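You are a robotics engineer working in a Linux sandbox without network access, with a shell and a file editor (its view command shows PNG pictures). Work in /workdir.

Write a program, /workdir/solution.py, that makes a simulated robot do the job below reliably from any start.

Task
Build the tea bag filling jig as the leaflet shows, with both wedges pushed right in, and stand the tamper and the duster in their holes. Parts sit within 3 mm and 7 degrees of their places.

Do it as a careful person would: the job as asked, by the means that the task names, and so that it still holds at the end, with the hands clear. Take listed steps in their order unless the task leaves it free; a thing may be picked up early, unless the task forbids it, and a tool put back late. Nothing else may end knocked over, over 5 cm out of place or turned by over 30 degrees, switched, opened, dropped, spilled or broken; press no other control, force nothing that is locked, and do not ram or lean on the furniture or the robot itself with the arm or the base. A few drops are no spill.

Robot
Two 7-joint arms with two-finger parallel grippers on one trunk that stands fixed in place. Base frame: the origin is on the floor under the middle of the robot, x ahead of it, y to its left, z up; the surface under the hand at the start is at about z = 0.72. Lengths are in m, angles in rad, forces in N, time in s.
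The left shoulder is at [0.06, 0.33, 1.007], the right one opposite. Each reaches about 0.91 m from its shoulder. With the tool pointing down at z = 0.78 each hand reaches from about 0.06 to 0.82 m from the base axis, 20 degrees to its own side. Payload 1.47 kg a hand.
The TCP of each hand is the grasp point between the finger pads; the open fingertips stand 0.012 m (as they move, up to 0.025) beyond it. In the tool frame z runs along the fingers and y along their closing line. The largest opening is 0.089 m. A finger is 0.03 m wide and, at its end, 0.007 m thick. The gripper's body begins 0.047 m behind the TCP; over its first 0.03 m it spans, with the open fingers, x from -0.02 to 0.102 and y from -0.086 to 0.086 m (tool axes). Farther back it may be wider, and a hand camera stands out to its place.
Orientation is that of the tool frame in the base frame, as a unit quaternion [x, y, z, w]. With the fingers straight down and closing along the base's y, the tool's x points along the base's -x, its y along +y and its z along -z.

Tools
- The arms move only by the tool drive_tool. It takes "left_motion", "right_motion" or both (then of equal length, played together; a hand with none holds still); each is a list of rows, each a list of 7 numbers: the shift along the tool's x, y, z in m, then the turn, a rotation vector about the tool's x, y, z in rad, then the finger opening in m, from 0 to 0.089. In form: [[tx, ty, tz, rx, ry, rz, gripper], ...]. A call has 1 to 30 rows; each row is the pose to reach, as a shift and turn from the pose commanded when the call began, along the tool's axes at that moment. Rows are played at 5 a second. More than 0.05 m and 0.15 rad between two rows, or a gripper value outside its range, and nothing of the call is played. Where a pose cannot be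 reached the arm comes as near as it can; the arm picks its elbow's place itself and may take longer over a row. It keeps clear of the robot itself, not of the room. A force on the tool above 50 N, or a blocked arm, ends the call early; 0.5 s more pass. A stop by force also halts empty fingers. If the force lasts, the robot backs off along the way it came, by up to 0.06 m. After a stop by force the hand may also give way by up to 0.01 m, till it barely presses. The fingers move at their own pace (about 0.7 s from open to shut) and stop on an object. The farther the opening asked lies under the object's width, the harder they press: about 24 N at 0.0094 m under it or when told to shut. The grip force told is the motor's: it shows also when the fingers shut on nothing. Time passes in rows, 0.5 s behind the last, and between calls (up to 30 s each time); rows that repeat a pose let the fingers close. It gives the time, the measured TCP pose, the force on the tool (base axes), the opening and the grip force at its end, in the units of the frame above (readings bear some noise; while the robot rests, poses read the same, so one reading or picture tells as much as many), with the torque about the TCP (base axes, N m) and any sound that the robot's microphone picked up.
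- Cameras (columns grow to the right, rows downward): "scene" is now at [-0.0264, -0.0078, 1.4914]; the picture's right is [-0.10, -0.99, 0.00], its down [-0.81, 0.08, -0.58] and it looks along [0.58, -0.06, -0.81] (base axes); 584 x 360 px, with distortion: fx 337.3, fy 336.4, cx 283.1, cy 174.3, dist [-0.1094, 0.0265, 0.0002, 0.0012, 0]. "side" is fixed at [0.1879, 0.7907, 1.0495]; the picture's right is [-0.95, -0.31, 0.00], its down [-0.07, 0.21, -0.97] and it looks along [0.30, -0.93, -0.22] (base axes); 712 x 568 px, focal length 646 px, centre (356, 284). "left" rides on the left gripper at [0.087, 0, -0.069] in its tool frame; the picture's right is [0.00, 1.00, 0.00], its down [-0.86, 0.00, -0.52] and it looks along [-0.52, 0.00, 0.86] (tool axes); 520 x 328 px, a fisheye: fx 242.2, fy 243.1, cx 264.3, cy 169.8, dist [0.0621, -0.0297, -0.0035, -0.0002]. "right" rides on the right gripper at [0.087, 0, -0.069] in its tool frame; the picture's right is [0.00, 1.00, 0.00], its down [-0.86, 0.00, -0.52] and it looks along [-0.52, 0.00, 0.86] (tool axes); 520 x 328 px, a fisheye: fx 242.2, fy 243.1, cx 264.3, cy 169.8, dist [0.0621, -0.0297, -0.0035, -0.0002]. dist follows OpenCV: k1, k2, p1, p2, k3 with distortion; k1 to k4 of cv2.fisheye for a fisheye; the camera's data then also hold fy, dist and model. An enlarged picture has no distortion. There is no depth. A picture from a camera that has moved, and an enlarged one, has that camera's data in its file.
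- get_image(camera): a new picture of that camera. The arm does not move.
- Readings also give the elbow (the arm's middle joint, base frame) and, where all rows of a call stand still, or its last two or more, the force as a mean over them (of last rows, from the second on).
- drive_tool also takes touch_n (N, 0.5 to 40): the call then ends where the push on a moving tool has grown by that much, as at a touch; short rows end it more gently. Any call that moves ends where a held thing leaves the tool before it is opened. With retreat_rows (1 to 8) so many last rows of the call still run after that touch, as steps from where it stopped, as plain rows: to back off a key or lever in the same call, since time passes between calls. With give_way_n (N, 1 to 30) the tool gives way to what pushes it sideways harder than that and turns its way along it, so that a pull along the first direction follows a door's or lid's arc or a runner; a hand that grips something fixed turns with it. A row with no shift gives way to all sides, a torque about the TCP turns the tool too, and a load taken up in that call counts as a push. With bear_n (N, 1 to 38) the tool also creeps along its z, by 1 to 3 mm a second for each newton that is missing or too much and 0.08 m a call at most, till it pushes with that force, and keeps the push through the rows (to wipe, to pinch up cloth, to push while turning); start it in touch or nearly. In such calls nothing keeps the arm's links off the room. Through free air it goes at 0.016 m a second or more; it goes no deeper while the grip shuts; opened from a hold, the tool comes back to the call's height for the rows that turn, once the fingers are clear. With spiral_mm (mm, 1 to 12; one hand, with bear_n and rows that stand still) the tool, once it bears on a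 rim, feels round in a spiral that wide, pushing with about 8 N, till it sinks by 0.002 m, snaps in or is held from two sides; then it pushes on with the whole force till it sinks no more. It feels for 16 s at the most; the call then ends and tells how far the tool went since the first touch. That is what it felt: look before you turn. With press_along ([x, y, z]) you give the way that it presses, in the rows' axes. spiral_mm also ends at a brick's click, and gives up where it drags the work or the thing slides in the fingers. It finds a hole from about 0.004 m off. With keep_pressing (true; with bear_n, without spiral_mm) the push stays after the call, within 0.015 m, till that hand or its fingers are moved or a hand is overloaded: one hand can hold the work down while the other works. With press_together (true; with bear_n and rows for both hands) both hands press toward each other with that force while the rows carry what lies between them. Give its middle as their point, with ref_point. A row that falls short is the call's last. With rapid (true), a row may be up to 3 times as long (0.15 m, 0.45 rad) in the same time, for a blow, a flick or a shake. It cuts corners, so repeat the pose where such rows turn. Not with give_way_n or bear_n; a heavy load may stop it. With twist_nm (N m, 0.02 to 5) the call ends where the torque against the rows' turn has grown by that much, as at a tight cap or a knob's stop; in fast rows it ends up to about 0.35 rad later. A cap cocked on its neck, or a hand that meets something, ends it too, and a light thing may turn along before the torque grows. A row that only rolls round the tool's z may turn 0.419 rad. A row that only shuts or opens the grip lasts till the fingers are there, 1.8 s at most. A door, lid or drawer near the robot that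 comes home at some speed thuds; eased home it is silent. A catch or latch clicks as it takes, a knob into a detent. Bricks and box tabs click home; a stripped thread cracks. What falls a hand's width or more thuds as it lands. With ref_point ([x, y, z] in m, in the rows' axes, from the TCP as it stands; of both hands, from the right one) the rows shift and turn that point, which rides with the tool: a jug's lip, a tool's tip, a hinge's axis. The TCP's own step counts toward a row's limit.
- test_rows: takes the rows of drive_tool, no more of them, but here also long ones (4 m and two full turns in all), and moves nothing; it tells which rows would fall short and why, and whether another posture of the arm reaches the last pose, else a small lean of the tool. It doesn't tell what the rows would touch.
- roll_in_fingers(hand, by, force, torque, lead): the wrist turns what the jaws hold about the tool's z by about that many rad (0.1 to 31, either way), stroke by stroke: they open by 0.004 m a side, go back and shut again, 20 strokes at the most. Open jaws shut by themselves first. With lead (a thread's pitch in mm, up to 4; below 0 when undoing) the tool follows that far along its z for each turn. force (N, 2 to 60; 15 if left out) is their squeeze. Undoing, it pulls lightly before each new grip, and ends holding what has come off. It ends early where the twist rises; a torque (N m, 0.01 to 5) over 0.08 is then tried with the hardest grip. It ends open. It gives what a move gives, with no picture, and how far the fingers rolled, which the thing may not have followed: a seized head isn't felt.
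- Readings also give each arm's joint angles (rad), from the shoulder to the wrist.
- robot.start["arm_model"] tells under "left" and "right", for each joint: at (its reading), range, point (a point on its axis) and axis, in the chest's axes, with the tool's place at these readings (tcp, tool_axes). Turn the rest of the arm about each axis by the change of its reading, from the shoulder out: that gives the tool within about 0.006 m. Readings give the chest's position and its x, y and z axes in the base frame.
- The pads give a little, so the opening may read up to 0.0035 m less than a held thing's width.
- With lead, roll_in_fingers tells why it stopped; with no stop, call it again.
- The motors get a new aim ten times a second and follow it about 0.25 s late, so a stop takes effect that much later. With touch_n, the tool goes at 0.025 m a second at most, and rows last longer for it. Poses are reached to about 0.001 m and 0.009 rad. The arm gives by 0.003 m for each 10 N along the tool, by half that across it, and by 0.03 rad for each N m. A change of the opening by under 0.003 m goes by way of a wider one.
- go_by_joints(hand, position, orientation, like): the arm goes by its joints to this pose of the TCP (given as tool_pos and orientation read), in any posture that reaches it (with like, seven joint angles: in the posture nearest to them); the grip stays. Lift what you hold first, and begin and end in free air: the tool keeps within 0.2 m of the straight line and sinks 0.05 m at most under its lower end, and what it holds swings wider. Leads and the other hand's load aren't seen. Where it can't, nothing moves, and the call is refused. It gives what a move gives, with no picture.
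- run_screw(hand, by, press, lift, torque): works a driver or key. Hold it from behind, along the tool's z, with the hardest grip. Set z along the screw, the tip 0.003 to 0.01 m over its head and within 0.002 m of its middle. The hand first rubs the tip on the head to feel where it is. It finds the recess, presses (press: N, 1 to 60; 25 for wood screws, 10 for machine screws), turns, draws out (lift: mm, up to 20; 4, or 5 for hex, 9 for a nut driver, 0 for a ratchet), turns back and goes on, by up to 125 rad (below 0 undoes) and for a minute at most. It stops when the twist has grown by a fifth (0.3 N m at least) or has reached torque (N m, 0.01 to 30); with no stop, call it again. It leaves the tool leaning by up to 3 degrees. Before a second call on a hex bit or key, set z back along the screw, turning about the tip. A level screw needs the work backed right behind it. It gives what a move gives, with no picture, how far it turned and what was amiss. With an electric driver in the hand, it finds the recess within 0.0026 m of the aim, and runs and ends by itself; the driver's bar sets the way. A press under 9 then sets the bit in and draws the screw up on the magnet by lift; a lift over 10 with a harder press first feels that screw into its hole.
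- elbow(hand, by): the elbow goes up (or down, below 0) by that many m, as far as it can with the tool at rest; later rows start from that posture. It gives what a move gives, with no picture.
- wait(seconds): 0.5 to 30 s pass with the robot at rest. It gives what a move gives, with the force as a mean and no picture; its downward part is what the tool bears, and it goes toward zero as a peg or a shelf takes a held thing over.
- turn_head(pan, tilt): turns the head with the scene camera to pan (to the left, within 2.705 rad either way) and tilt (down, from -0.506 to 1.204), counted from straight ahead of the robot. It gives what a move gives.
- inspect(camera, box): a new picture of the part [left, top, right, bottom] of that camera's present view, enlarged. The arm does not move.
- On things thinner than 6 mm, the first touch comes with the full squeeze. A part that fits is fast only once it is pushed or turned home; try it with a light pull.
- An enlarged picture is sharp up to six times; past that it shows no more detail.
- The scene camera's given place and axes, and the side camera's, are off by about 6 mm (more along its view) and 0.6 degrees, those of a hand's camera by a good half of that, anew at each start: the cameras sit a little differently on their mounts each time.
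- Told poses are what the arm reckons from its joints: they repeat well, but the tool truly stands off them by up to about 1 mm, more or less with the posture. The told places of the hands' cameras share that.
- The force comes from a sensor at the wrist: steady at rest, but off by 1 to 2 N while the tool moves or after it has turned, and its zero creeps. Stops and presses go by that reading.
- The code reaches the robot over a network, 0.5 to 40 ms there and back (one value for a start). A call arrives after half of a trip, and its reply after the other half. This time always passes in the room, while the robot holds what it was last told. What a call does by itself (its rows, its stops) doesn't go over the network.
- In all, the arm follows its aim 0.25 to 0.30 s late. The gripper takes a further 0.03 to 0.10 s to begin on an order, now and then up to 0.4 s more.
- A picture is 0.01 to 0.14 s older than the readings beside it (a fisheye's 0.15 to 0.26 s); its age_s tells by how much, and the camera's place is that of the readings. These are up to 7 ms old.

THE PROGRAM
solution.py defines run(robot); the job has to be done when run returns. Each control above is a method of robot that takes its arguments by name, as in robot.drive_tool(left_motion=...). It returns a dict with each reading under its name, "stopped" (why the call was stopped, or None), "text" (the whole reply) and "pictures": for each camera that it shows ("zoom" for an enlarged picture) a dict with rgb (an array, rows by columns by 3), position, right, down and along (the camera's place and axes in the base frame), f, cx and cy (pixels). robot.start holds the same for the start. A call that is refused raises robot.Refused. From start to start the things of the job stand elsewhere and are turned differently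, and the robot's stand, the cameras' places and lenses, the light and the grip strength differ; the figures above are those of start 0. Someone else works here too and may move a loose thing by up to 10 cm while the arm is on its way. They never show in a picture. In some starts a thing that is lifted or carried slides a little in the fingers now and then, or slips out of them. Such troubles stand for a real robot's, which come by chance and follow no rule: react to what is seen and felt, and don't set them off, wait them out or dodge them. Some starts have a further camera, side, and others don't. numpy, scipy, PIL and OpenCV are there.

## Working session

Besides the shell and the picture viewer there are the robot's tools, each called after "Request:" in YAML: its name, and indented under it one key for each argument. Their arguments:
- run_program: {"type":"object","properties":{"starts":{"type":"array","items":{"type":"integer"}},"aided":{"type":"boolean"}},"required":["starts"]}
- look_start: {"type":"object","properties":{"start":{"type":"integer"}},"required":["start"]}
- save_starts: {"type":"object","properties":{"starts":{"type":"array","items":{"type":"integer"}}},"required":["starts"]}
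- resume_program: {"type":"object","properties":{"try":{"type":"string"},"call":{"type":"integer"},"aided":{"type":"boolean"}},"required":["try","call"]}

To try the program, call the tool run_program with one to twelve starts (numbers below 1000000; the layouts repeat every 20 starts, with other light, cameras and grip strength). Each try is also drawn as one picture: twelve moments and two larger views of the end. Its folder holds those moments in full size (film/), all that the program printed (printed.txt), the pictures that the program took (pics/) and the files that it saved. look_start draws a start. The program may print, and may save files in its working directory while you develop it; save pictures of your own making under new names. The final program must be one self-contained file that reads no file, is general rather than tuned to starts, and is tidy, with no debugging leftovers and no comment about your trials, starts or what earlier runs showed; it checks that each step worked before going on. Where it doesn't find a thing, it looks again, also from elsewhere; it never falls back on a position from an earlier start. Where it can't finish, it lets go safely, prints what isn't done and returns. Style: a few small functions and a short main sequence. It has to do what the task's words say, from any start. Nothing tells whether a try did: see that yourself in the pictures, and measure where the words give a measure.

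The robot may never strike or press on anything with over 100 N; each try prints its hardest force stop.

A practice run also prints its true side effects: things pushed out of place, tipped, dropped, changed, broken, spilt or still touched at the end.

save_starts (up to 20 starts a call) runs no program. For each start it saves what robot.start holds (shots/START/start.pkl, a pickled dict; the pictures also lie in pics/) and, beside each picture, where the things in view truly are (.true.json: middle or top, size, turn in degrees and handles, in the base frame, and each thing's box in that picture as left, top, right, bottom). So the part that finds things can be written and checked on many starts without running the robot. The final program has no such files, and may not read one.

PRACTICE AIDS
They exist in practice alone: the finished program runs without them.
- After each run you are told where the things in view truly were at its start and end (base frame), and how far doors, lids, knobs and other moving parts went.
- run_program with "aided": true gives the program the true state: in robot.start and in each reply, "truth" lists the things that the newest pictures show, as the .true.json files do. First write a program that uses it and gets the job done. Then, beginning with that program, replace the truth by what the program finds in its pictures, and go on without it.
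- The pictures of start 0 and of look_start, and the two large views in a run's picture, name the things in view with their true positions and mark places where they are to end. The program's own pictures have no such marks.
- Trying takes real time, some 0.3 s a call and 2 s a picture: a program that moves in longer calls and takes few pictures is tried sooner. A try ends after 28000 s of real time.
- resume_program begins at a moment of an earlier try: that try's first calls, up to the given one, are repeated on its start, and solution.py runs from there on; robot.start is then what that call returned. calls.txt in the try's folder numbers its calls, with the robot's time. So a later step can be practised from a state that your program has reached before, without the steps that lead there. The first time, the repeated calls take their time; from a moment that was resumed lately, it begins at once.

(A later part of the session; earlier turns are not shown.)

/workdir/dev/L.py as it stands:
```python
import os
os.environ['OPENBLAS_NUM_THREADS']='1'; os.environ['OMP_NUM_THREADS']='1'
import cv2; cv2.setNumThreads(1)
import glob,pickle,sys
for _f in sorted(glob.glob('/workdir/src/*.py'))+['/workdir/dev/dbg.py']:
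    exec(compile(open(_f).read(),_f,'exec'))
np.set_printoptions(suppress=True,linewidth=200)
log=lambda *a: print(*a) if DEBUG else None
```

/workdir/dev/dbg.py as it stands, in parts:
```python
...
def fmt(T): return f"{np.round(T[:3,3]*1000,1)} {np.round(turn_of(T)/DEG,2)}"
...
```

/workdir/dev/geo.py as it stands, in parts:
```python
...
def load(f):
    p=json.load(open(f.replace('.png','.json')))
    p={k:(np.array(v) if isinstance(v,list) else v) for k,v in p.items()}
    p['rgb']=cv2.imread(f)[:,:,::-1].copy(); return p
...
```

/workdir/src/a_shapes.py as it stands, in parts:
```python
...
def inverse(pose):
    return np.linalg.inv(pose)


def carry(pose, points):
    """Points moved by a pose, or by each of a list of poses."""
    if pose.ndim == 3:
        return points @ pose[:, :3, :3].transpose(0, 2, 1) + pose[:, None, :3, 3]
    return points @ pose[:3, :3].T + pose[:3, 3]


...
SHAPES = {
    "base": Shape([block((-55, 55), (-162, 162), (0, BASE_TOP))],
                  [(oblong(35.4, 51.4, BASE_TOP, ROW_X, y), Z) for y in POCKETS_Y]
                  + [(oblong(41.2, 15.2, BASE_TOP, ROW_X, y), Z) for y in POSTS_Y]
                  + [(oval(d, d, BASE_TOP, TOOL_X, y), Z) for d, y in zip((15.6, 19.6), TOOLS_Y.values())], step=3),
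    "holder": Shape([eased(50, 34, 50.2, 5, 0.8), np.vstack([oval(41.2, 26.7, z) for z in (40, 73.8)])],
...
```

```bash
cd /workdir; cat dev/dbg.py; echo ------; cat dev/t35.py; echo ------; cat dev/mkres.py; echo ------; cat dev/t26.py; echo -----; cat dev/t27.py; echo ----; cat dev/t22.py; echo ----; cat dev/t21.py; cat dev/lg.sh; ls runs | tail -20; df -h /workdir | tail -1
```

```text
def draw(view,items,zoom=1.0,blockers=(),crop=None):
    im=cv2.resize(view.rgb.astype(np.uint8)[:,:,::-1],None,fx=zoom,fy=zoom,interpolation=cv2.INTER_CUBIC).copy()
    allpx=[]
    for it in items:
        shape,pose=it[:2]; col=it[2] if len(it)>2 else (0,255,0)
        idx=view.visible(shape,pose,[b for b in blockers if b[1] is not pose])
        px=(view.project(carry(pose,shape.points[idx]))+0.5)*zoom-0.5; allpx.append(px)
        for u,v in px: cv2.circle(im,(int(round(u*16)),int(round(v*16))),10,col,-1,cv2.LINE_AA,4)
    if crop is not None:
        px=np.vstack(allpx); lo=np.maximum(px.min(0)-crop,0).astype(int); hi=(px.max(0)+crop).astype(int); im=im[lo[1]:hi[1],lo[0]:hi[0]]
    return im
def sheet(ims,cols,size,name):
    res=[]
    for im in ims:
        k=min(size[1]/im.shape[0],size[0]/im.shape[1])
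        a=cv2.resize(im,None,fx=k,fy=k,interpolation=cv2.INTER_CUBIC if k>1 else cv2.INTER_AREA)
        c=np.zeros((size[1],size[0],3),np.uint8); c[:a.shape[0],:a.shape[1]]=a[:size[1],:size[0]]; res.append(c)
    while len(res)%cols: res.append(np.zeros_like(res[0]))
    cv2.imwrite(name,np.vstack([np.hstack(res[i:i+cols]) for i in range(0,len(res),cols)]))
def fmt(T): return f"{np.round(T[:3,3]*1000,1)} {np.round(turn_of(T)/DEG,2)}"
KIND={'jig base':'base','bag holder':'holder','upright':'upright','funnel bar':'bar','locking wedge':'wedge','leaf funnel':'funnel','leaf tamper':'tamper','leaf duster':'duster'}
def true_pose(t):
    k=KIND[t['name']]
    return k,frame([*t['centre'][:2],t['foot_top_z'][0]],Z*DEG*(t['yaw']+(90 if k=='base' else 0)))
def truth_of(start):
    import json,glob
    T={}
    for f in glob.glob(f'/workdir/shots/{start%20}/pics/*.true.json'):
        for t in json.load(open(f))['things']: T[(t['name'],tuple(t['centre']))]=t
    return [true_pose(t) for t in T.values()]
import pickle,time
def log(*a):
    with open('log.txt','a') as f: print(*a,file=f)
def save(n,o): pickle.dump(o,open(n+'.pkl','wb'))
def pack(v): return dict(rgb=v.rgb.astype(np.uint8),told=v.told,pose=v.pose,f=v.f,centre=v.centre,free=np.packbits(v.free))
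def unpack_view(d):
    T=d['told']; v=View(dict(rgb=d['rgb'],right=T[:3,0],down=T[:3,1],along=T[:3,2],position=T[:3,3],f=d['f'],cx=d['centre'][0]+.5,cy=d['centre'][1]+.5),inverse(T)@d['pose'])
    v.free=np.unpackbits(d['free'])[:v.free.size].reshape(v.free.shape)>0
    return v
def load_pic(path):
    import json
    d=json.load(open(path.replace('.png','.json'))); d['rgb']=cv2.imread(path)[:,:,::-1].copy(); return d
class Spy:
    def __init__(s,robot): s._r=robot; s.start=robot.start; s.Refused=robot.Refused; s.n=0; s.last=robot.start
    def __getattr__(s,name):
        def f(**a):
            try: r=getattr(s._r,name)(**a)
            except s._r.Refused as e: log('   REFUSED',name,str(e)[:300]); raise
            s.n+=1; s.last=r
            h=a.get('hand') or ('left' if 'left_motion' in a else 'right' if 'right_motion' in a else None)
            if h:
                o={k:v for k,v in a.items() if k not in('hand','left_motion','right_motion','position','orientation','like')}
                row=np.round(np.array(a[h+'_motion'][-1])*1000,1).tolist() if name=='drive_tool' else ''
                log(f"   #{s.n} {r['clock']:.0f}s {h[0]} {name[:5]} {row} {o or ''} -> {np.round(np.array(r[h+'_tool_pos'])*1000,1).tolist()} F{np.round(r[h+'_wrist_force'],1).tolist()} g{r[h+'_finger_gap']*1000:.1f} q{np.round(r[h+'_joint angles'],2).tolist()} {(r['stopped'] or '')[:150]}")
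            for k in ('sound','sounds'):
                if r.get(k): log('   SOUND',r[k])
            return r
        return f
def load_data(i):
    d=pickle.load(open(f'/workdir/data/{i}.pkl','rb')); return d['jig'],[unpack_view(v) for v in d['views']]
def sharpness(shape,pose,views,blockers=(),sig=0.7):
    a=b=0
    for v in views:
        idx=v.visible(shape,pose,blockers)
        if len(idx)<5: continue
        px,n,st=v.trace(carry(pose,shape.points[idx]),shape.tangents[idx]@pose[:3,:3].T)
        off,clear=edge_offsets(v,px,n,3*sig+0.5); w=st*shape.lengths[idx]
        a+=np.sum(w*clear*np.exp(-off**2/2/sig**2)); b+=w.sum()
    return a/max(b,1e-9)
def tune(build,params,cases,step=0.6,rounds=3,sig=0.7,reach=2*MM):
    """cases: list of [pose, views, spread, blockers]"""
    def score(p,keep=False):
        sh=build(**p); t=0
        for c in cases:
            m=fit(sh,c[0],c[1],c[2],c[3],reach=reach); t+=sharpness(sh,m.pose,c[1],c[3],sig)
            if keep: c[0]=m.pose
        return t/len(cases)
    for r in range(rounds):
        s0=score(params,True)
        for k in params:
            lo,hi=(score({**params,k:params[k]+d}) for d in(-step,step))
            cur=lo-2*s0+hi
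            d=np.clip(step*(lo-hi)/(2*cur),-1.5*step,1.5*step) if cur<0 else step*np.sign(hi-lo)
            s1=score({**params,k:params[k]+d})
            if s1>s0: params[k]+=d; s0=s1
        print(round(s0,3),{k:round(float(v),2) for k,v in params.items()},flush=True); step*=0.7
    return params
DEBUG=False

KEPT=[0]
def keep(tag,kind,pose,views,hand,bench):
    KEPT[0]+=1
    save(f'k{KEPT[0]:03d}_{tag}_{kind}',dict(kind=kind,pose=pose,views=[pack(v) for v in views],tool=hand.pose,jig=bench.jig,things=[(t.kind,t.pose) for t in bench.things if t is not hand.load],clock=bench.readings['clock']))
def snapshot(bench,tag):
    n=bench.robot.n
    save(f's{n:03d}_{tag}',dict(n=n,start={k:(v if k!='pictures' else {c:{a:(b if a!='rgb' else np.zeros((*b.shape[:2],0))) for a,b in p.items()} for c,p in v.items()}) for k,v in bench.robot.start.items() if k!='truth'},
        readings={k:v for k,v in bench.readings.items() if k not in('pictures','arm_model','truth')},jig=bench.jig,mounts=bench.mounts,head=bench.head,
        table=bench.table,things=[(t.kind,t.pose) for t in bench.things],hands=[(h.aim,h.opening,h.parked) for h in bench.hands]))
def restore(robot,d):
    robot.start=d['start']; robot.n=d['n']; b=Bench(robot); b.readings.update(d['readings'])
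    b.jig,b.mounts,b.head,b.surveyed=d['jig'],d['mounts'],d['head'],True
    b.things=[Thing(*t[:2]) for t in d['things']]; b.table=d.get('table',b.jig)
    if 'first' in d: b.at_first=([unpack_view(v) for v in d['first'][0]],[(SHAPES[t[0]],t[1]) for t in d['first'][1]])
    for h,v in zip(b.hands,d['hands']): h.aim,h.opening,h.parked=v
    return b
def keep_survey(bench,views):
    save(f'v{bench.robot.n:03d}',dict(jig=bench.jig,table=bench.table,views=[pack(v) for v in views],things=[(t.kind,t.pose) for t in bench.things]))
def offline(d):
    class R:
        n=0
    return restore(R(),d)
------
exec(open('/workdir/dev/L.py').read())
ROLLS=[frame(Z*9*MM,X*k*np.pi/2)@frame(-Z*9*MM) for k in range(4)]
sh=SHAPES['wedge']
for f in sys.argv[1:]:
    d=pickle.load(open(f,'rb')); vs=[unpack_view(v) for v in d['views']]; things=d['things']
    if not things: things=pickle.load(open(sorted(glob.glob(os.path.dirname(f)+'/s*_*.pkl'))[0],'rb'))['things']
    for k,p in things:
        if k!='wedge' or p[2,3]>0.76: continue
        bl=[(SHAPES[a],b) for a,b in things if b is not p]
        ms=[fit(sh,p@r,vs,spread_of((3,3,1),(2,2,10)),bl,3*MM) for r in ROLLS]
        print(f[5:],[round(mark_of(sh,m,vs,bl),2) for m in ms])
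------
# usage: mkres.py snapshot.pkl  -> dev/x_state.py
import sys,base64,zlib,pickle,glob,os
d=pickle.load(open(sys.argv[1],'rb')); D=os.path.dirname(sys.argv[1])
if len(sys.argv)>2: D=sys.argv[2]
d['first']=(pickle.load(open(sorted(glob.glob(D+'/v*.pkl'))[0],'rb'))['views'],pickle.load(open(sorted(glob.glob(D+'/s*_*.pkl'))[0],'rb'))['things'])
open('/workdir/dev/x_state.py','w').write("\nimport base64,zlib\nSTATE=pickle.loads(zlib.decompress(base64.b64decode(%r)))\n"%base64.b64encode(zlib.compress(pickle.dumps(d))).decode())
print('call',d['n'])
------
exec(open('/workdir/dev/t21.py').read().split("if __name__")[0]); DEBUG=False
for f in sys.argv[1:]:
    b,vs=stock_offline(f); table_pictures=lambda b,s: [(0,v) for v in vs]; keep_survey=lambda *a:0
    c='/tmp/'+f.replace('/','_')
    if os.path.exists(c): b.things=[Thing(*t[:2]) for t in pickle.load(open(c,'rb'))]
    else: take_stock(b,(0,)); pickle.dump([(t.kind,t.pose) for t in b.things],open(c,'wb'))
    kind,seat=next(s for s in open_steps(b) if s[1] is bring)[2:]; t0=time.time(); out=[]
    for k in range(5):
        plan=next_move(b,kind,seat)
        if not plan: out.append('STUCK'); break
        out.append(f"{plan.thing.kind[:2]}{plan.hand.name[0].upper()}{plan.cost:.1f} out {way_out(b,plan.thing,plan.thing.pose)} lean {np.degrees(np.arccos(-plan.up.tool[2,2])):.0f},{np.degrees(np.arccos(-plan.down.tool[2,2])):.0f}"); plan.thing.pose=plan.down.part
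        if b.seated(plan.thing): break
    print(f,*out,f'{time.time()-t0:.0f}s',flush=True)
-----
exec(open('/workdir/dev/L.py').read())
# plan on from snapshots
for f in sys.argv[1:]:
    b=offline(pickle.load(open(f,'rb'))); out=[]; t0=time.time()
    kind,seat=next(s for s in open_steps(b) if s[1] is bring)[2:]
    for k in range(5):
        plan=next_move(b,kind,seat)
        if not plan: out.append('STUCK'); break
        out.append(f"{plan.thing.kind[:2]}{plan.hand.name[0].upper()}{plan.cost:.1f} to {np.round((inverse(b.jig)@plan.down.part)[:3,3]*1000)} lean {np.degrees(np.arccos(-plan.up.tool[2,2])):.0f},{np.degrees(np.arccos(-plan.down.tool[2,2])):.0f};"); plan.thing.pose=plan.down.part
        if b.seated(plan.thing): break
    print(f,*out,f'{time.time()-t0:.0f}s',flush=True)
----
exec(open('/workdir/dev/L.py').read())
# offline: can the planner recover parts that have come to lie somewhere between their place and their seat?
class Fake: Refused=KeyError
def bench_of(i):
    st=pickle.load(open(f'shots/{i}/start.pkl','rb')); R=Fake(); R.start=st
    b=Bench(R); b.things=[Thing(*t[:2]) for t in pickle.load(open(f'data/things{i}.pkl','rb'))]; b.jig=b.table=b.things[0].pose; b.surveyed=True
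    return b
def case(seed):
    rng=np.random.default_rng(seed); b=bench_of(seed%20); n=rng.integers(15)
    for k in range(n+1):
        while True:
            step=next(open_steps(b))
            if step[1] is bring: break
            b.locked.add(end_of(step[3]))
        kind,seat=step[2:]; L=b.loose(kind); t=min(L,key=lambda t:np.linalg.norm(t.middle-seat[:3,3]))
        if k<n: t.pose=seat
    src=t.middle; b.things.remove(t); g=Ground(b); sh=SHAPES[kind]
    for _ in range(100):
        u=rng.uniform(); p=src*(1-u)+seat[:3,3]*u+rng.normal(0,0.035,3)+X*-0.02
        w=rests(kind); w=w[rng.integers(SPINS[kind]>2,len(w))]
        P=g.settle(sh,(frame(p,Z*rng.uniform(0,7))@w)[None],int(rng.uniform()<0.5))[0]
        loc=carry(inverse(b.jig),carry(P,sh.middle))
        if lowest(sh,P)<TABLE_Z+0.004: P=shifted(P,Z*max(0,b.jig[2,3]-lowest(sh,P)))
        if -0.2<loc[0]<0.06 and lowest(sh,P)<TABLE_Z+0.045 and clearance(sh,P,b.bodies()+[(SURROUNDINGS,b.table)],0.01)>-2*MM: break
    t.pose=P; b.things.append(t)
    return b,t,seat
if __name__=='__main__':
  for seed in map(int,sys.argv[1:]):
    b,t,seat=case(seed); kind=t.kind; t0=time.time(); P=inverse(b.jig)@t.pose
    out=[f"{seed} {kind} at {np.round(carry(P,SHAPES[kind].middle)*1000).astype(int)} down {np.round(-P[2,:3],1)} gap {clearance(*t.body,b.bodies(t),0.05)*1000:.0f} out {way_out(b,t,t.pose)}"]
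    for k in range(5):
        plan=next_move(b,kind,seat)
        if not plan: out.append('STUCK'); break
        plan.thing.pose=plan.down.part; out.append(f"{plan.thing.kind[:2]}{'' if plan.thing is t else '*'}{plan.hand.name[0].upper()}{plan.cost:.1f}")
        if b.seated(plan.thing): break
    else: out.append('LOOP')
    print(*out,f'{time.time()-t0:.0f}s',flush=True)
----
exec(open('/workdir/dev/L.py').read())
# offline take_stock on a saved vNNN.pkl
DEBUG=True
def stock_offline(f):
    D=os.path.dirname(f)
    d=pickle.load(open(f,'rb')); sn=pickle.load(open(sorted(glob.glob(D+'/s*_*.pkl'))[0],'rb')); b=offline(sn)
    b.at_first=([unpack_view(v) for v in pickle.load(open(sorted(glob.glob(D+'/v*.pkl'))[0],'rb'))['views']],[t.body for t in b.things])
    b.jig,b.table,b.things=d['jig'],d['table'],[Thing(*t[:2]) for t in d['things']]
    return b,[unpack_view(v) for v in d['views']]
if __name__=='__main__' and len(sys.argv)>1:
  for f in sys.argv[1:]:
    b,vs=stock_offline(f); lines=[]
    log=lambda *a: lines.append(' '.join(map(str,a)))
    table_pictures=lambda b,s: [(0,v) for v in vs]; keep_survey=lambda *a:0
    t=time.time(); take_stock(b,(0,)); print(f,f'{time.time()-t:.0f}s',{k:LOOKS[k][0]-len(b.of_kind(k)) for k in LOOKS if LOOKS[k][0]!=len(b.of_kind(k))})
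    print('   stock',*[l.split()[1][:3]+l.split()[4] for l in lines if 'stock' in l])
    for l in lines:
        if 'stock' not in l: print(l)
    import resource; print('peak MB',resource.getrusage(resource.RUSAGE_SELF).ru_maxrss//1024, [v.rgb.shape for v in vs[:5]],[list(v.filtered) for v in vs[:5]])
#!/bin/bash
# compact log: drop joint angles
sed -e 's/ q\[[^]]*\]//' -e 's/the commanded pose is now.*//' -e 's/\.0\([],]\)/\1/g' -e 's/, / /g' -e 's/  */ /g' runs/$1/log.txt | cut -c1-${2:-200}
018_start34
018_start37
018_start6
019_start1
019_start24
019_start28
019_start36
019_start47
019_start49
019_start54
019_start57
020_start57
021_start20
021_start25
021_start30
021_start31
021_start32
021_start33
021_start35
021_start38
/dev/vda        252G  8.1G   74G  10% /
```

```bash
cd /workdir; ls runs/021_start31 runs/021_start35 | head -150 | tr '\n' ' '; cat dev/sv.py; cat runs/021_start31/printed.txt | tail -20;  cat runs/021_start35/printed.txt | tail -20
```

```text
runs/021_start31: calls.txt film film.png k001_pick_holder.pkl k002_held_holder.pkl k003_held_holder.pkl k004_seated_holder.pkl k005_pick_holder.pkl k006_held_holder.pkl k007_held_holder.pkl k008_seated_holder.pkl k009_pick_holder.pkl k010_held_holder.pkl k011_held_holder.pkl k012_seated_holder.pkl k013_pick_holder.pkl k014_held_holder.pkl k015_held_holder.pkl k016_seated_holder.pkl k017_pick_upright.pkl k018_held_upright.pkl k019_held_upright.pkl k020_seated_upright.pkl k021_pick_upright.pkl k022_held_upright.pkl k023_held_upright.pkl k024_seated_upright.pkl k025_pick_bar.pkl k026_held_bar.pkl k027_held_bar.pkl k028_seated_bar.pkl k029_pick_wedge.pkl k030_pick_wedge.pkl k031_pick_wedge.pkl k032_held_wedge.pkl k033_held_wedge.pkl k034_held_wedge.pkl k035_seated_wedge.pkl k036_pick_funnel.pkl k037_held_funnel.pkl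 log.txt pics printed.txt s039_holder.pkl s061_holder.pkl s084_holder.pkl s108_holder.pkl s133_upright.pkl s158_upright.pkl s185_bar.pkl s208_wedge.pkl s251_wedge.pkl s293_wedge.pkl s320_wedge.pkl s337_wedge.pkl s371_wedge.pkl s403_wedge.pkl s435_wedge.pkl s467_wedge.pkl s499_wedge.pkl s531_wedge.pkl s563_wedge.pkl s595_wedge.pkl s627_wedge.pkl solution.py v039.pkl v251.pkl v293.pkl v371.pkl v403.pkl v435.pkl v467.pkl v499.pkl v531.pkl v563.pkl v595.pkl v627.pkl v659.pkl  runs/021_start35: calls.txt film film.png k001_pick_holder.pkl k002_held_holder.pkl k003_held_holder.pkl k004_seated_holder.pkl k005_pick_holder.pkl k006_held_holder.pkl k007_held_holder.pkl k008_seated_holder.pkl k009_pick_holder.pkl k010_held_holder.pkl k011_held_holder.pkl k012_seated_holder.pkl k013_pick_holder.pkl k014_held_holder.pkl k015_held_holder.pkl k016_seated_holder.pkl k017_pick_upright.pkl k018_held_upright.pkl k019_held_upright.pkl k020_seated_upright.pkl k021_pick_upright.pkl k022_held_upright.pkl k023_held_upright.pkl k024_seated_upright.pkl k025_pick_bar.pkl k026_held_bar.pkl k027_held_bar.pkl k028_seated_bar.pkl k029_pick_wedge.pkl k030_held_wedge.pkl k031_pick_wedge.pkl k032_held_wedge.pkl k033_held_wedge.pkl k034_held_wedge.pkl k035_seated_wedge.pkl k036_pick_wedge.pkl k037_held_wedge.pkl k038_held_wedge.pkl k039_held_wedge.pkl k040_seated_wedge.pkl k041_seated_wedge.pkl k042_seated_wedge.pkl k043_pick_funnel.pkl k044_held_funnel.pkl k045_held_funnel.pkl k046_seated_funnel.pkl k047_pick_funnel.pkl k048_held_funnel.pkl k049_held_funnel.pkl k050_seated_funnel.pkl k051_pick_funnel.pkl k052_held_funnel.pkl k053_held_funnel.pkl k054_seated_funnel.pkl k055_pick_funnel.pkl k056_held_funnel.pkl k057_held_funnel.pkl k058_seated_funnel.pkl k059_pick_tamper.pkl k060_held_tamper.pkl k061_held_tamper.pkl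 k062_held_tamper.pkl k063_held_tamper.pkl k064_seated_tamper.pkl k065_pick_tamper.pkl k066_held_tamper.pkl exec(open('/workdir/dev/L.py').read())
# usage: sv.py out vNNN.pkl x y z(world m) [radius mm]  -> crops of all views round a point
d=pickle.load(open(sys.argv[2],'rb')); p=np.array(list(map(float,sys.argv[3:6]))); r=float(sys.argv[6])/1000 if len(sys.argv)>6 else 0.09
ims=[]
for v in map(unpack_view,d['views']):
    c=v.project(p); R=int(r*v.scale(p))
    if not v.inside(c[None])[0]: continue
    im=cv2.copyMakeBorder(v.rgb.astype(np.uint8)[:,:,::-1],R,R,R,R,cv2.BORDER_CONSTANT); c=c.astype(int)
    ims.append(im[c[1]:c[1]+2*R,c[0]:c[0]+2*R])
sheet(ims,min(4,len(ims)),(340,340),'v/'+sys.argv[1]+'.png'); print(len(ims))
Setback: the right hand was stopped on its way (stopped (right hand): the held thing left the tool; the commanded pose is now the measured one).
Setback: the fingers did not close on the wedge.
Setback: there is no way to bring a wedge to its seat.
Setback: there is no way to bring a wedge to its seat.
Setback: there is no way to bring a wedge to its seat.
Setback: there is no way to bring a wedge to its seat.
Setback: there is no way to bring a wedge to its seat.
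Setback: there is no way to bring a wedge to its seat.
Setback: there is no way to bring a wedge to its seat.
Setback: there is no way to bring a wedge to its seat.
Setback: there is no way to bring a wedge to its seat.
Setback: there is no way to bring a wedge to its seat.
Not done: wedge to be set in, wedge to be pushed right in, funnel to be set in, funnel to be set in, funnel to be set in, funnel to be set in, tamper to be set in, duster to be set in.
Setback: the tamper is not in its seat.
Setback: the tamper is not in its seat.
Setback: there is no way to bring a tamper to its seat.
Setback: there is no way to bring a tamper to its seat.
Setback: there is no way to bring a tamper to its seat.
Setback: there is no way to bring a tamper to its seat.
Setback: there is no way to bring a tamper to its seat.
Setback: there is no way to bring a tamper to its seat.
Setback: there is no way to bring a tamper to its seat.
Setback: there is no way to bring a tamper to its seat.
Setback: there is no way to bring a tamper to its seat.
Setback: there is no way to bring a tamper to its seat.
Not done: tamper to be set in.
```

```bash
cd /workdir; ls runs/021_start35/ | grep -E '^(s|v)[0-9]' | tr '\n' ' '; python - <<'E'
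exec(open('/workdir/dev/L.py').read())
for f in ['runs/021_start31/s337_wedge.pkl','runs/021_start31/s371_wedge.pkl', sorted(glob.glob('runs/021_start35/s*_tamper.pkl'))[-1]]:
    d=pickle.load(open(f,'rb')); print(f, fmt(d['jig']))
    for k,p in d['things']:
        if k in('wedge','tamper','funnel rack'): print('  ',k,fmt(p),'| jig',fmt(inverse(d['jig'])@p), np.round(carry(p,SHAPES[k].middle),3))
E
```

```text
s046_holder.pkl s068_holder.pkl s091_holder.pkl s1033_tamper.pkl s1070_tamper.pkl s1107_tamper.pkl s115_holder.pkl s144_upright.pkl s168_upright.pkl s191_bar.pkl s215_wedge.pkl s229_wedge.pkl s258_wedge.pkl s286_wedge.pkl s302_wedge.pkl s317_funnel.pkl s343_funnel.pkl s368_funnel.pkl s393_funnel.pkl s418_tamper.pkl s525_tamper.pkl s646_tamper.pkl s707_duster.pkl s774_tamper.pkl s811_tamper.pkl s848_tamper.pkl s885_tamper.pkl s922_tamper.pkl s959_tamper.pkl s996_tamper.pkl v046.pkl v1033.pkl v1070.pkl v1107.pkl v1144.pkl v525.pkl v646.pkl v774.pkl v811.pkl v848.pkl v885.pkl v922.pkl v959.pkl v996.pkl runs/021_start31/s337_wedge.pkl [ 589.8 -164.2  720.4] [ 0.01 -0.03  0.36]
   funnel rack [562.2 134.3 720.1] [-0.34  0.51  0.44] | jig [-25.7 298.7  -0.3] [-0.35  0.54  0.08] [0.562 0.134 0.735]
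   tamper [ 608.1 -520.6  725.2] [ 0.16 -0.22 -0.42] | jig [  16.1 -356.5    4.9] [ 0.14 -0.19 -0.78] [ 0.608 -0.521  0.773]
   wedge [503.6  67.  720.7] [  0.01  -0.07 -49.92] | jig [-84.8 231.8   0.3] [ -0.02  -0.05 -50.28] [0.504 0.067 0.73 ]
   wedge [ 610.9 -321.9  835.3] [  0.06  -0.09 -89.55] | jig [  20.1 -157.8  115. ] [  0.02  -0.08 -89.91] [ 0.611 -0.322  0.844]
runs/021_start31/s371_wedge.pkl [ 589.8 -163.9  720.4] [ 0.02 -0.04  0.42]
   funnel rack [562.1 134.3 720.2] [-0.36  0.56  0.57] | jig [-25.6 298.4  -0.3] [-0.38  0.6   0.16] [0.562 0.134 0.735]
   tamper [ 608.2 -520.6  725.1] [ 0.22 -0.21 -0.38] | jig [  15.8 -356.8    4.9] [ 0.2  -0.17 -0.79] [ 0.608 -0.521  0.773]
   wedge [503.8  67.  721. ] [  0.05  -0.13 -50.27] | jig [-84.4 231.6   0.6] [  0.01  -0.1  -50.69] [0.504 0.067 0.73 ]
   wedge [ 611.3 -321.8  835.7] [  0.03  -0.2  -89.09] | jig [  20.4 -158.   115.4] [ -0.02  -0.18 -89.51] [ 0.611 -0.322  0.845]
runs/021_start35/s996_tamper.pkl [590.3 -15.4 719.5] [-0.07 -0.12 -0.33]
   funnel rack [574.3 288.4 720. ] [0.13 0.18 2.85] | jig [-17.7 303.7   0.9] [0.21 0.3  3.17] [0.574 0.288 0.735]
   wedge [ 610.3 -162.2  834. ] [ -0.96  -0.66 -89.53] | jig [  21.1 -146.8  114.2] [ -1.   -0.5 -89.2] [ 0.61  -0.162  0.843]
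   wedge [611.7 129.6 834.9] [ 0.54 -2.06 89.57] | jig [ 20.9 144.9 115.5] [ 0.71 -2.02 89.89] [0.612 0.129 0.844]
   tamper [ 672.5 -300.6  727. ] [ 69.45  66.63 -71.44] | jig [  83.9 -284.7    7. ] [ 69.21  66.93 -71.26] [ 0.671 -0.348  0.729]
```

```bash
cd /workdir; python - <<'E'
exec(open('/workdir/dev/L.py').read())
for f in sorted(glob.glob('runs/021_start35/s*_*.pkl'),key=lambda f:int(f.split('/s')[-1].split('_')[0]))[-14:]:
    d=pickle.load(open(f,'rb')); print(f, end=' ')
    for k,p in d['things']:
        if k in('tamper',): print('  ',k,'| jig',fmt(inverse(d['jig'])@p), np.round(carry(p,SHAPES[k].middle),3),end='')
    print()
E
python dev/sv.py a runs/021_start31/v371.pkl 0.504 0.067 0.73 50;  python dev/sv.py b runs/021_start35/v1144.pkl 0.54 0.02 0.75 90
```

```text
runs/021_start35/s418_tamper.pkl    tamper | jig [  40.9 -329.1    4.1] [-0.04  0.02  0.17] [ 0.629 -0.345  0.772]
runs/021_start35/s525_tamper.pkl    tamper | jig [-120.6   58.2    6. ] [ 91.08  21.15 139.42] [0.513 0.048 0.744]
runs/021_start35/s646_tamper.pkl    tamper | jig [-135.7   64.5    4.2] [ 82.39  11.25 130.56] [0.497 0.044 0.745]
runs/021_start35/s707_duster.pkl    tamper | jig [-34.9  52.4   9.5] [ 0.32  0.45 14.96] [0.556 0.037 0.777]
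runs/021_start35/s774_tamper.pkl    tamper | jig [  83.9 -285.7    7. ] [ 69.29  66.21 -71.85] [ 0.67  -0.349  0.729]
runs/021_start35/s811_tamper.pkl    tamper | jig [  83.6 -285.3    7.4] [ 69.04  66.58 -71.41] [ 0.671 -0.349  0.729]
runs/021_start35/s848_tamper.pkl    tamper | jig [  84.  -285.4    7.1] [ 69.03  66.71 -71.3 ] [ 0.671 -0.349  0.729]
runs/021_start35/s885_tamper.pkl    tamper | jig [  83.9 -285.1    6.9] [ 69.06  66.75 -71.31] [ 0.671 -0.348  0.729]
runs/021_start35/s922_tamper.pkl    tamper | jig [  84.3 -284.9    6.7] [ 69.15  66.74 -71.37] [ 0.671 -0.348  0.729]
runs/021_start35/s959_tamper.pkl    tamper | jig [  84.1 -284.8    6.5] [ 69.22  66.85 -71.3 ] [ 0.671 -0.348  0.729]
runs/021_start35/s996_tamper.pkl    tamper | jig [  83.9 -284.7    7. ] [ 69.21  66.93 -71.26] [ 0.671 -0.348  0.729]
runs/021_start35/s1033_tamper.pkl    tamper | jig [  84.1 -284.7    6.8] [ 69.1   66.94 -71.23] [ 0.671 -0.348  0.729]
runs/021_start35/s1070_tamper.pkl    tamper | jig [  84.1 -284.3    6.6] [ 69.07  66.96 -71.23] [ 0.671 -0.348  0.729]
runs/021_start35/s1107_tamper.pkl    tamper | jig [  83.7 -284.1    6.9] [ 69.14  67.06 -71.19] [ 0.671 -0.347  0.729]
9
12
```

View /workdir/v/a.png

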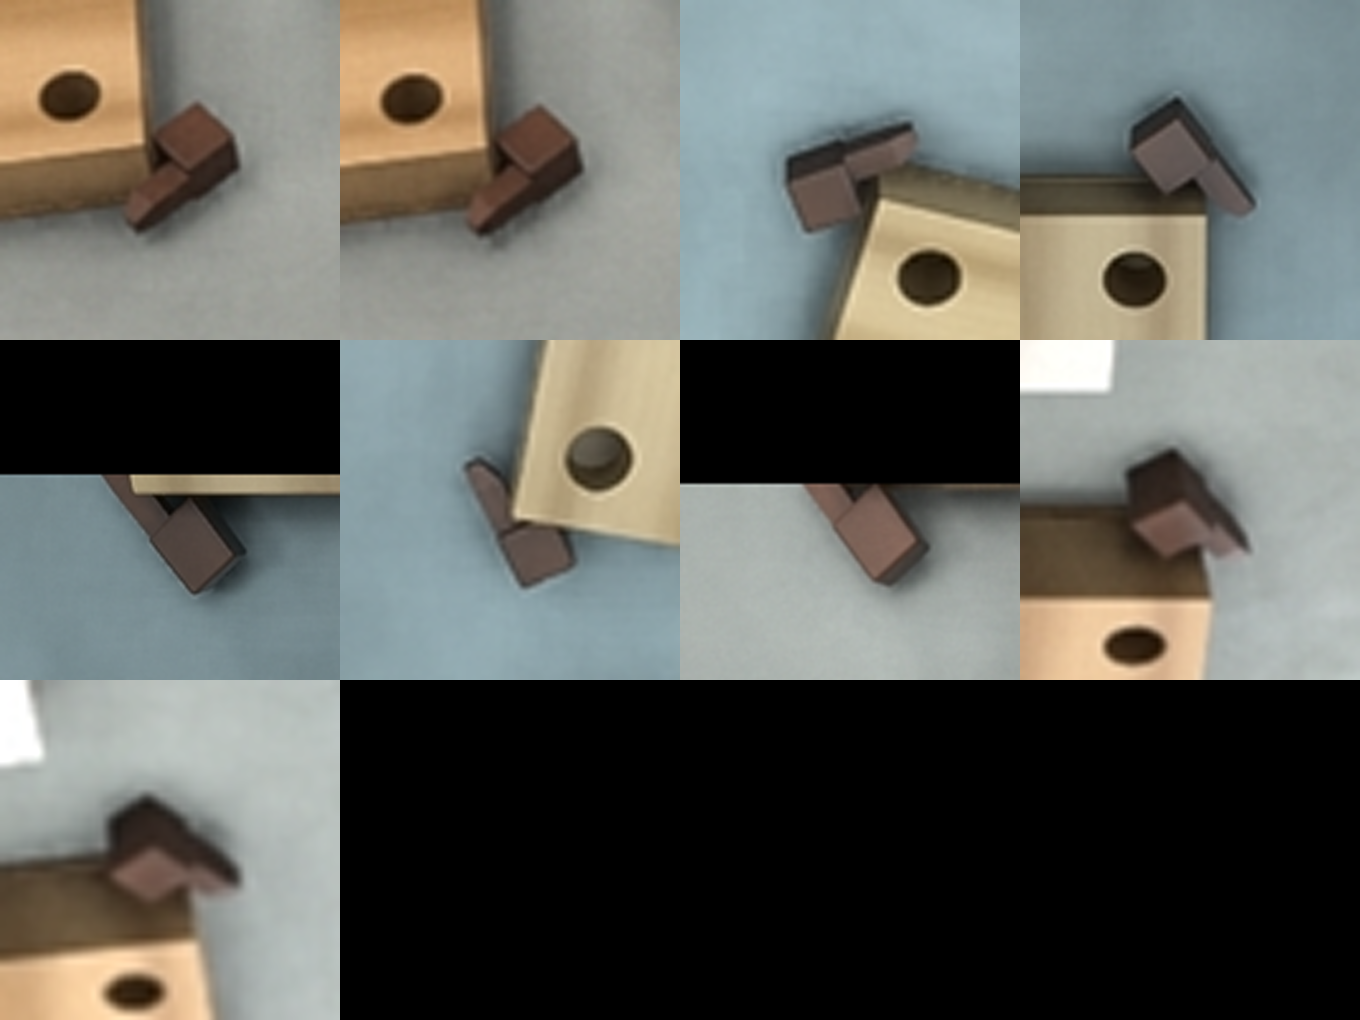

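View /workdir/v/b.png

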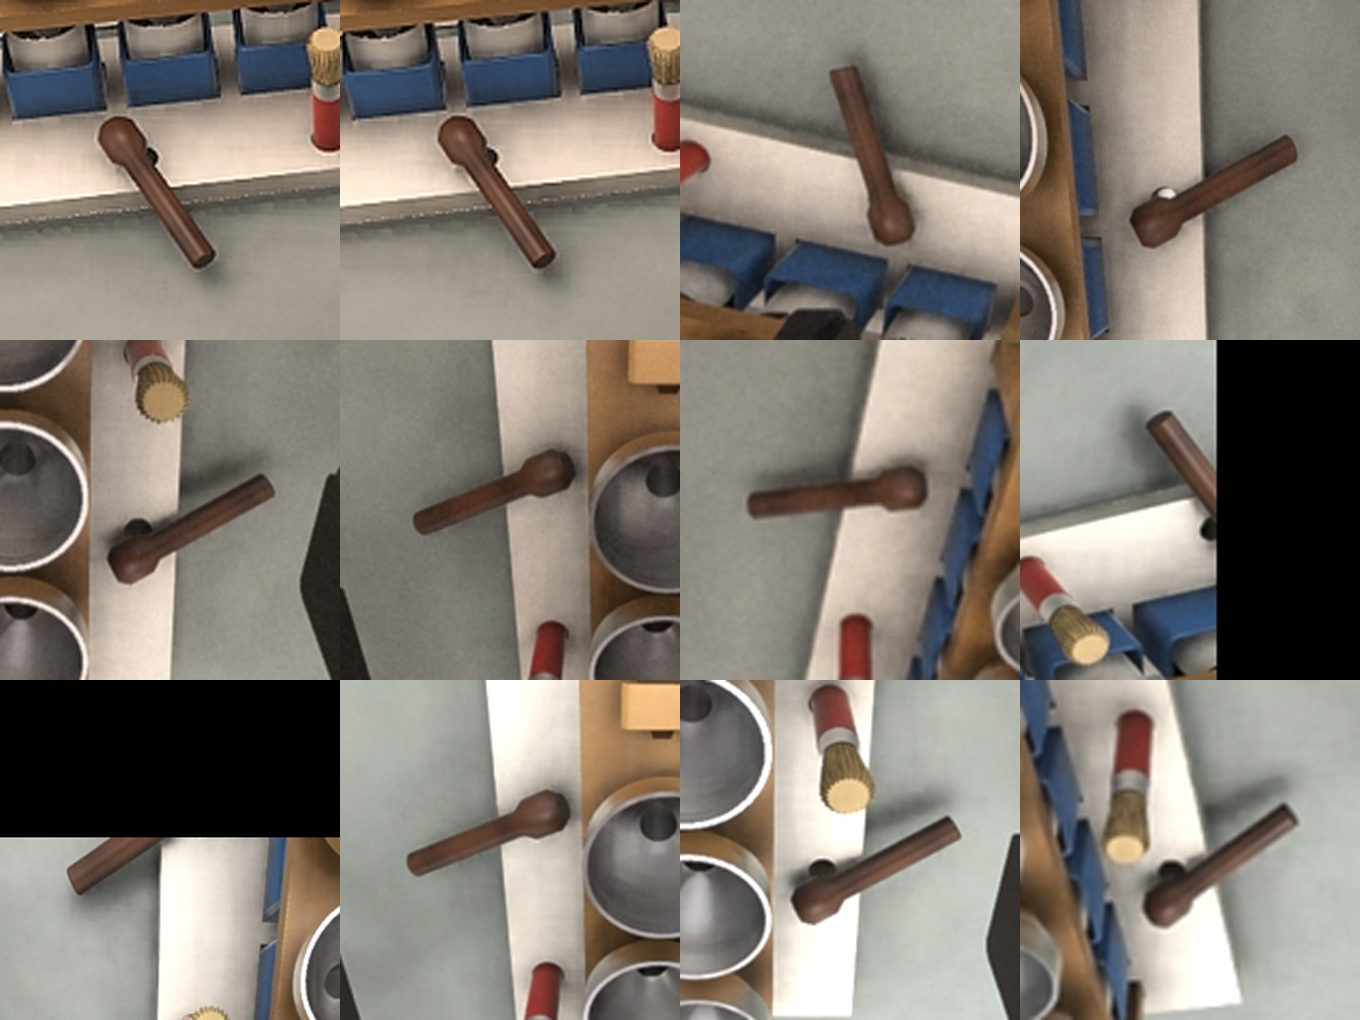

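```bash
cd /workdir; grep -nE "find|adopt|strange|stock tamper|SETBACK|seated|PLAN" runs/021_start35/log.txt | tail -n +60 | head -120 | cut -c1-170; python dev/sv.py a runs/021_start35/v774.pkl 0.671 -0.348 0.73 90
```

```text
435:  seated [-0.4  0.4  0.2] [ 0.19 -0.03 -0.01] 0.87 0.74
436:PLAN funnel funnel left 0.23 [ 15.3 211.8   0. ] [-5.00e-02  0.00e+00 -7.34e+01] [20. 93. 72.] [  0.   0. -75.]
462:  seated [ 0.5 -0.  -0.2] [-0.19  0.17 -0.02] 0.95 0.74
463:PLAN tamper tamper right 0.09 [  40.9 -329.1    4.1] [1.0000e-02 6.0000e-02 1.3517e+02] [-35.  50.   8.] [  0.   0. 180.]
549:  seated [2.1 0.8 0.2] [-0.06  1.39 -0.01] 0.36 0.78
550:SETBACK the tamper is not in its seat
579:   stock tamper True 0.36 0.36 [-0.4 -0.1 -0.2] [-0.11  0.04  0.01]
586:   find tamper []
587:   find tamper [0.5, 0.41, 0.41]
588:   find tamper [0.32]
589:   find tamper [0.46]
590:   strange [-99.  60.  13.] 0 0.47
591:   find tamper [1.79]
592:   adopt tamper 1.79 1 [-120.6   58.2    6. ] [ 91.08  21.15 139.42]
593:PLAN tamper tamper right 6.78 [-120.6   58.2    6. ] [-6.53 66.95  0.37] [-35.  50.   8.] [ -0.  -0. -15.]
708:  seated [-0.9  2.2 -2.7] [-1.24 -0.58  0.02] 0.33 0.76
709:SETBACK the tamper is not in its seat
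743:   stock tamper False 0.29 0.37 [-0.  -0.4  0. ] [ 0.07 -0.06  0.  ]
744:   find tamper []
745:   find tamper [0.4, 0.38, 0.37, 0.03]
746:   find tamper [0.36]
747:   find tamper [0.26]
748:   strange [-98.  52.  12.] 0 0.51
749:   find tamper [1.37]
750:   adopt tamper 1.37 8 [-135.7   64.5    4.2] [ 82.39  11.25 130.56]
751:PLAN tamper tamper left 4.96 [-135.7   64.5    4.2] [16.11 61.33 13.72] [-35.  50.   8.] [ 0.  0. 15.]
840:  seated [0.7 2.3 1.5] [ 0.38  0.4  -0.04] 0.58 0.8
841:PLAN duster duster right 0.19 [  41.1 -384.5    4.4] [ -0.29  -0.37 134.59] [-35. -50.   8.] [  0.  -0. 165.]
869:  seated [-0.   0.1  0.8] [-0.3  -0.37 -0.06] 0.84 0.77
905:   stock tamper True 0.33 0.3 [ 0.1 -0.1 -0.1] [-0.11  0.1   0.  ]
906:   find tamper []
907:   find tamper [0.46, 0.33, 0.17]
908:   find tamper [0.48]
909:   find tamper [0.46]
910:   strange [-98.  28.  12.] 0 0.41
911:   find tamper [1.07]
912:   find tamper [1.11]
913:   strange [-26.  68.  36.] 0 0.34
914:   find tamper [1.12]
915:   find tamper [1.18]
916:   strange [  54. -396.   35.] 0 0.31
917:   find tamper [1.07]
918:   find tamper [1.05]
919:   strange [  46. -332.   36.] 0 0.29
920:   find tamper [0.93]
921:   find tamper [1.27]
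922:   adopt tamper 1.27 1 [  83.9 -285.7    7. ] [ 69.29  66.21 -71.85]
923:SETBACK there is no way to bring a tamper to its seat
955:   stock tamper False 0.74 1.3 [ 0.1 -0.1 -0.3] [-0.4   0.15  0.02]
956:SETBACK there is no way to bring a tamper to its seat
988:   stock tamper False 0.73 1.28 [0.1 0.1 0.2] [-0.09  0.08  0.01]
989:SETBACK there is no way to bring a tamper to its seat
1021:   stock tamper False 0.72 1.26 [-0.1 -0.2 -0.4] [-0.01  0.03 -0.02]
1022:SETBACK there is no way to bring a tamper to its seat
1054:   stock tamper False 0.71 1.27 [-0.   0.1 -0.2] [ 0.12  0.04 -0.01]
1055:SETBACK there is no way to bring a tamper to its seat
1087:   stock tamper False 0.69 1.25 [ 0.1  0.1 -0.2] [-0.11  0.13  0.  ]
1088:SETBACK there is no way to bring a tamper to its seat
1120:   stock tamper False 0.72 1.28 [0.  0.1 0. ] [ 0.03  0.04 -0.01]
1121:SETBACK there is no way to bring a tamper to its seat
1153:   stock tamper False 0.73 1.28 [-0.  -0.2  0. ] [-0.07 -0.07 -0.  ]
1154:SETBACK there is no way to bring a tamper to its seat
1186:   stock tamper False 0.71 1.28 [-0.1 -0.1 -0.3] [-0.04 -0.01 -0.01]
1187:SETBACK there is no way to bring a tamper to its seat
1219:   stock tamper False 0.72 1.28 [ 0.1  0.2 -0.2] [-0.03  0.11 -0.  ]
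1220:SETBACK there is no way to bring a tamper to its seat
1252:   stock tamper False 0.7 1.26 [-0.  -0.1 -0.3] [ 0.03  0.04 -0.01]
8
```

View /workdir/v/a.png

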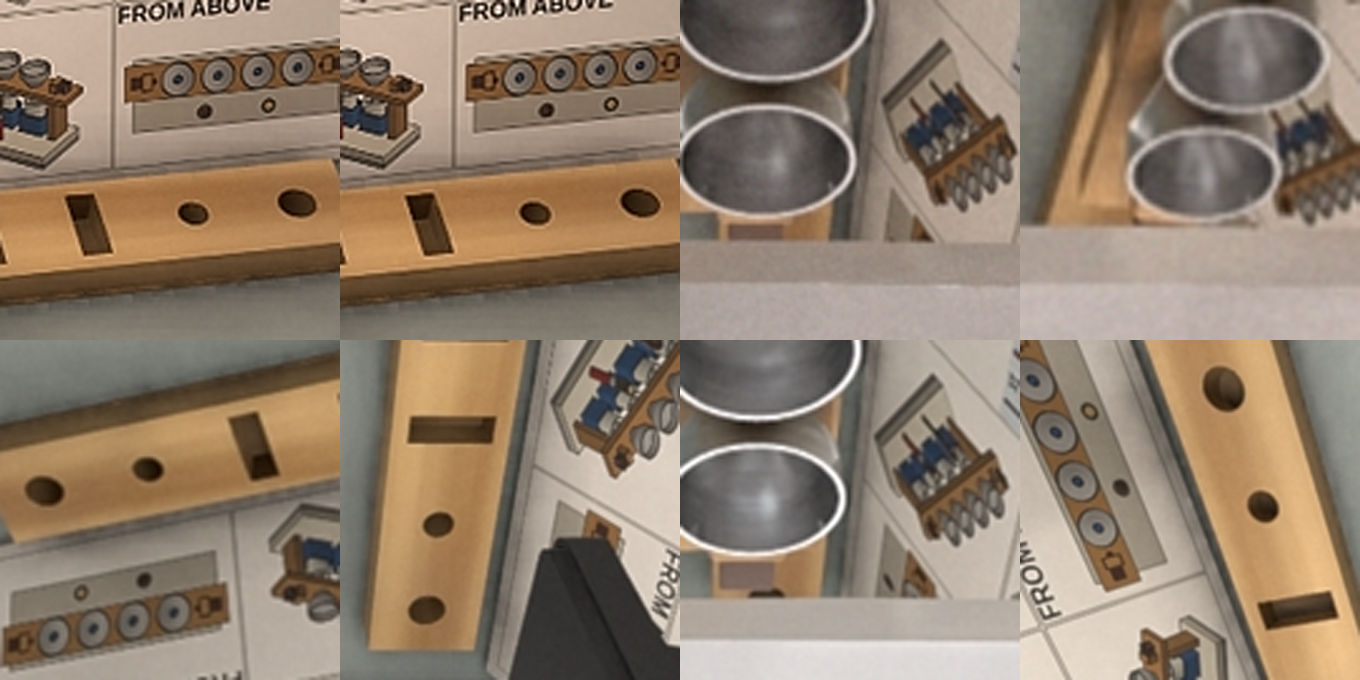

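```bash
cd /workdir; for d in runs/01[3-9]_* runs/02*; do n=$(grep -c "SETBACK" $d/log.txt 2>/dev/null); [ "$n" != "0" ] && { echo "== $d: $(tail -1 $d/printed.txt | cut -c1-60)"; grep -E "SETBACK|adopt" $d/log.txt | awk '/SETBACK/{s=1} s' | cut -c1-110 | uniq | head -8; }; done 2>/dev/null | sed -e 's/(stopped (.*hand): //' | head -150
```

```text
== runs/017_start1: Not done: upright to be set in, bar to be set in, wedge to b
SETBACK the right hand was stopped on its way the held thing left the tool; the command
SETBACK no upright is to be seen
== runs/017_start3: Not done: funnel to be set in, tamper to be set in, duster t
SETBACK the upright does not go in
SETBACK the left hand was stopped on its way the held thing left the tool; the commanded
SETBACK no funnel is to be seen
== runs/017_start5: The jig is built.
SETBACK the left hand was stopped on its way the held thing left the tool; the commanded
SETBACK the funnel is not where it was
== runs/017_start6: Not done: funnel to be set in, tamper to be set in, duster t
SETBACK the right hand was stopped on its way the held thing left the tool; the command
SETBACK the funnel is not where it was
SETBACK no funnel is to be seen
== runs/018_start1: Setback: the upright does not go in.
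SETBACK the upright does not go in
== runs/018_start22: The jig is built.
SETBACK the right hand was stopped on its way the held thing left the tool; the command
   adopt holder 1.55 10 [ -91.8 -219.7    1. ] [1.3000e-01 1.0000e-01 1.6833e+02]
SETBACK the right hand was stopped on its way the held thing left the tool; the command
   adopt upright 1.48 10 [ -94.4 -308.6   20.9] [ -23.61  113.22 -113.02]
SETBACK the left hand was stopped on its way the held thing left the tool; the commanded
   adopt upright 1.69 10 [ -78.1 -305.    21.3] [-90.21  -1.31  -0.57]
SETBACK the fingers did not close on the wedge
   adopt upright 1.35 10 [  18.8 -139.4    9.3] [-0.32 -0.24 89.2 ]
== runs/018_start27: Not done: bar to be set in, wedge to be set in, wedge to be 
SETBACK the funnel is not where it was
   adopt funnel 1.54 10 [-103.3 -336.5    6.8] [-65.62  50.06  89.97]
== runs/018_start29: Not done: wedge to be pushed right in, funnel to be set in, 
SETBACK the holder is not seen in the hand
   adopt holder 1.69 10 [-165.7 -231.6    0.5] [-0.    0.11 46.89]
SETBACK there is no way to bring a wedge to its seat
SETBACK the wedge is out of reach
== runs/018_start3: The jig is built.
SETBACK the right hand was stopped on its way (stopped in row 4 (right hand): the held thing left the tool; th
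   adopt bar 1.89 10 [-1.023e+02 -6.330e+01  1.000e-01] [-3.000e-02  0.000e+00  8.884e+01]
== runs/018_start34: Not done: wedge to be set in, wedge to be set in, funnel to 
SETBACK the right hand was stopped on its way (stopped in row 6 (right hand): the held thing left the tool; th
   adopt upright 1.58 10 [-1.323e+02 -2.616e+02  1.000e-01] [ 2.2000e-01 -2.0000e-02  1.6841e+02]
== runs/018_start37: Not done: wedge to be pushed right in.
SETBACK the fingers met something on the way to the wedge
== runs/019_start24: The jig is built.
SETBACK the funnel is not where it was
   adopt funnel 1.25 10 [-139.7  205.7    7. ] [-2.53 73.48  1.09]
== runs/019_start36: The jig is built.
SETBACK the holder is not where it was
   adopt holder 1.54 10 [-6.510e+01 -4.034e+02  1.000e-01] [-6.0000e-02  0.0000e+00  1.6472e+02]
SETBACK the holder is not where it was
   adopt holder 1.55 10 [-6.500e+01 -4.036e+02  1.000e-01] [-1.0000e-02  1.0000e-02  1.6485e+02]
SETBACK the right hand was stopped on its way the held thing left the tool; the command
   adopt holder 1.63 10 [ -80.2 -288.5    0.6] [ 0.09  0.13 55.4 ]
== runs/019_start49: The jig is built.
SETBACK the fingers did not close on the funnel
   adopt funnel 1.21 10 [-189.1  375.     6.8] [-8.88 73.04 13.47]
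== runs/019_start57: The jig is built.
SETBACK the right hand was stopped on its way the held thing left the tool; the command
   adopt bar 1.9 10 [-1.093e+02  1.900e+01 -1.000e-01] [-1.000e-02  1.000e-02  9.212e+01]
== runs/021_start30: The jig is built.
SETBACK the fingers met something on the way to the wedge
SETBACK the left hand was stopped on its way the held thing left the tool; the commanded
   adopt funnel 1.38 10 [-90.7 259.9  -0.5] [-0.05  0.11  0.31]
== runs/021_start31: Not done: wedge to be set in, wedge to be pushed right in, f
SETBACK the right hand was stopped on its way the held thing left the tool; the command
   adopt wedge 1.36 1 [-84.8 232.2   0. ] [-2.000e-02 -0.000e+00 -4.986e+01]
SETBACK the fingers did not close on the wedge
   adopt wedge 1.6 10 [-1.581e+02  2.673e+02 -2.000e-01] [-2.00e-02  1.00e-02 -4.97e+01]
SETBACK there is no way to bring a wedge to its seat
== runs/021_start35: Not done: tamper to be set in.
SETBACK the tamper is not in its seat
   adopt tamper 1.79 1 [-120.6   58.2    6. ] [ 91.08  21.15 139.42]
SETBACK the tamper is not in its seat
   adopt tamper 1.37 8 [-135.7   64.5    4.2] [ 82.39  11.25 130.56]
   adopt tamper 1.27 1 [  83.9 -285.7    7. ] [ 69.29  66.21 -71.85]
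SETBACK there is no way to bring a tamper to its seat
```

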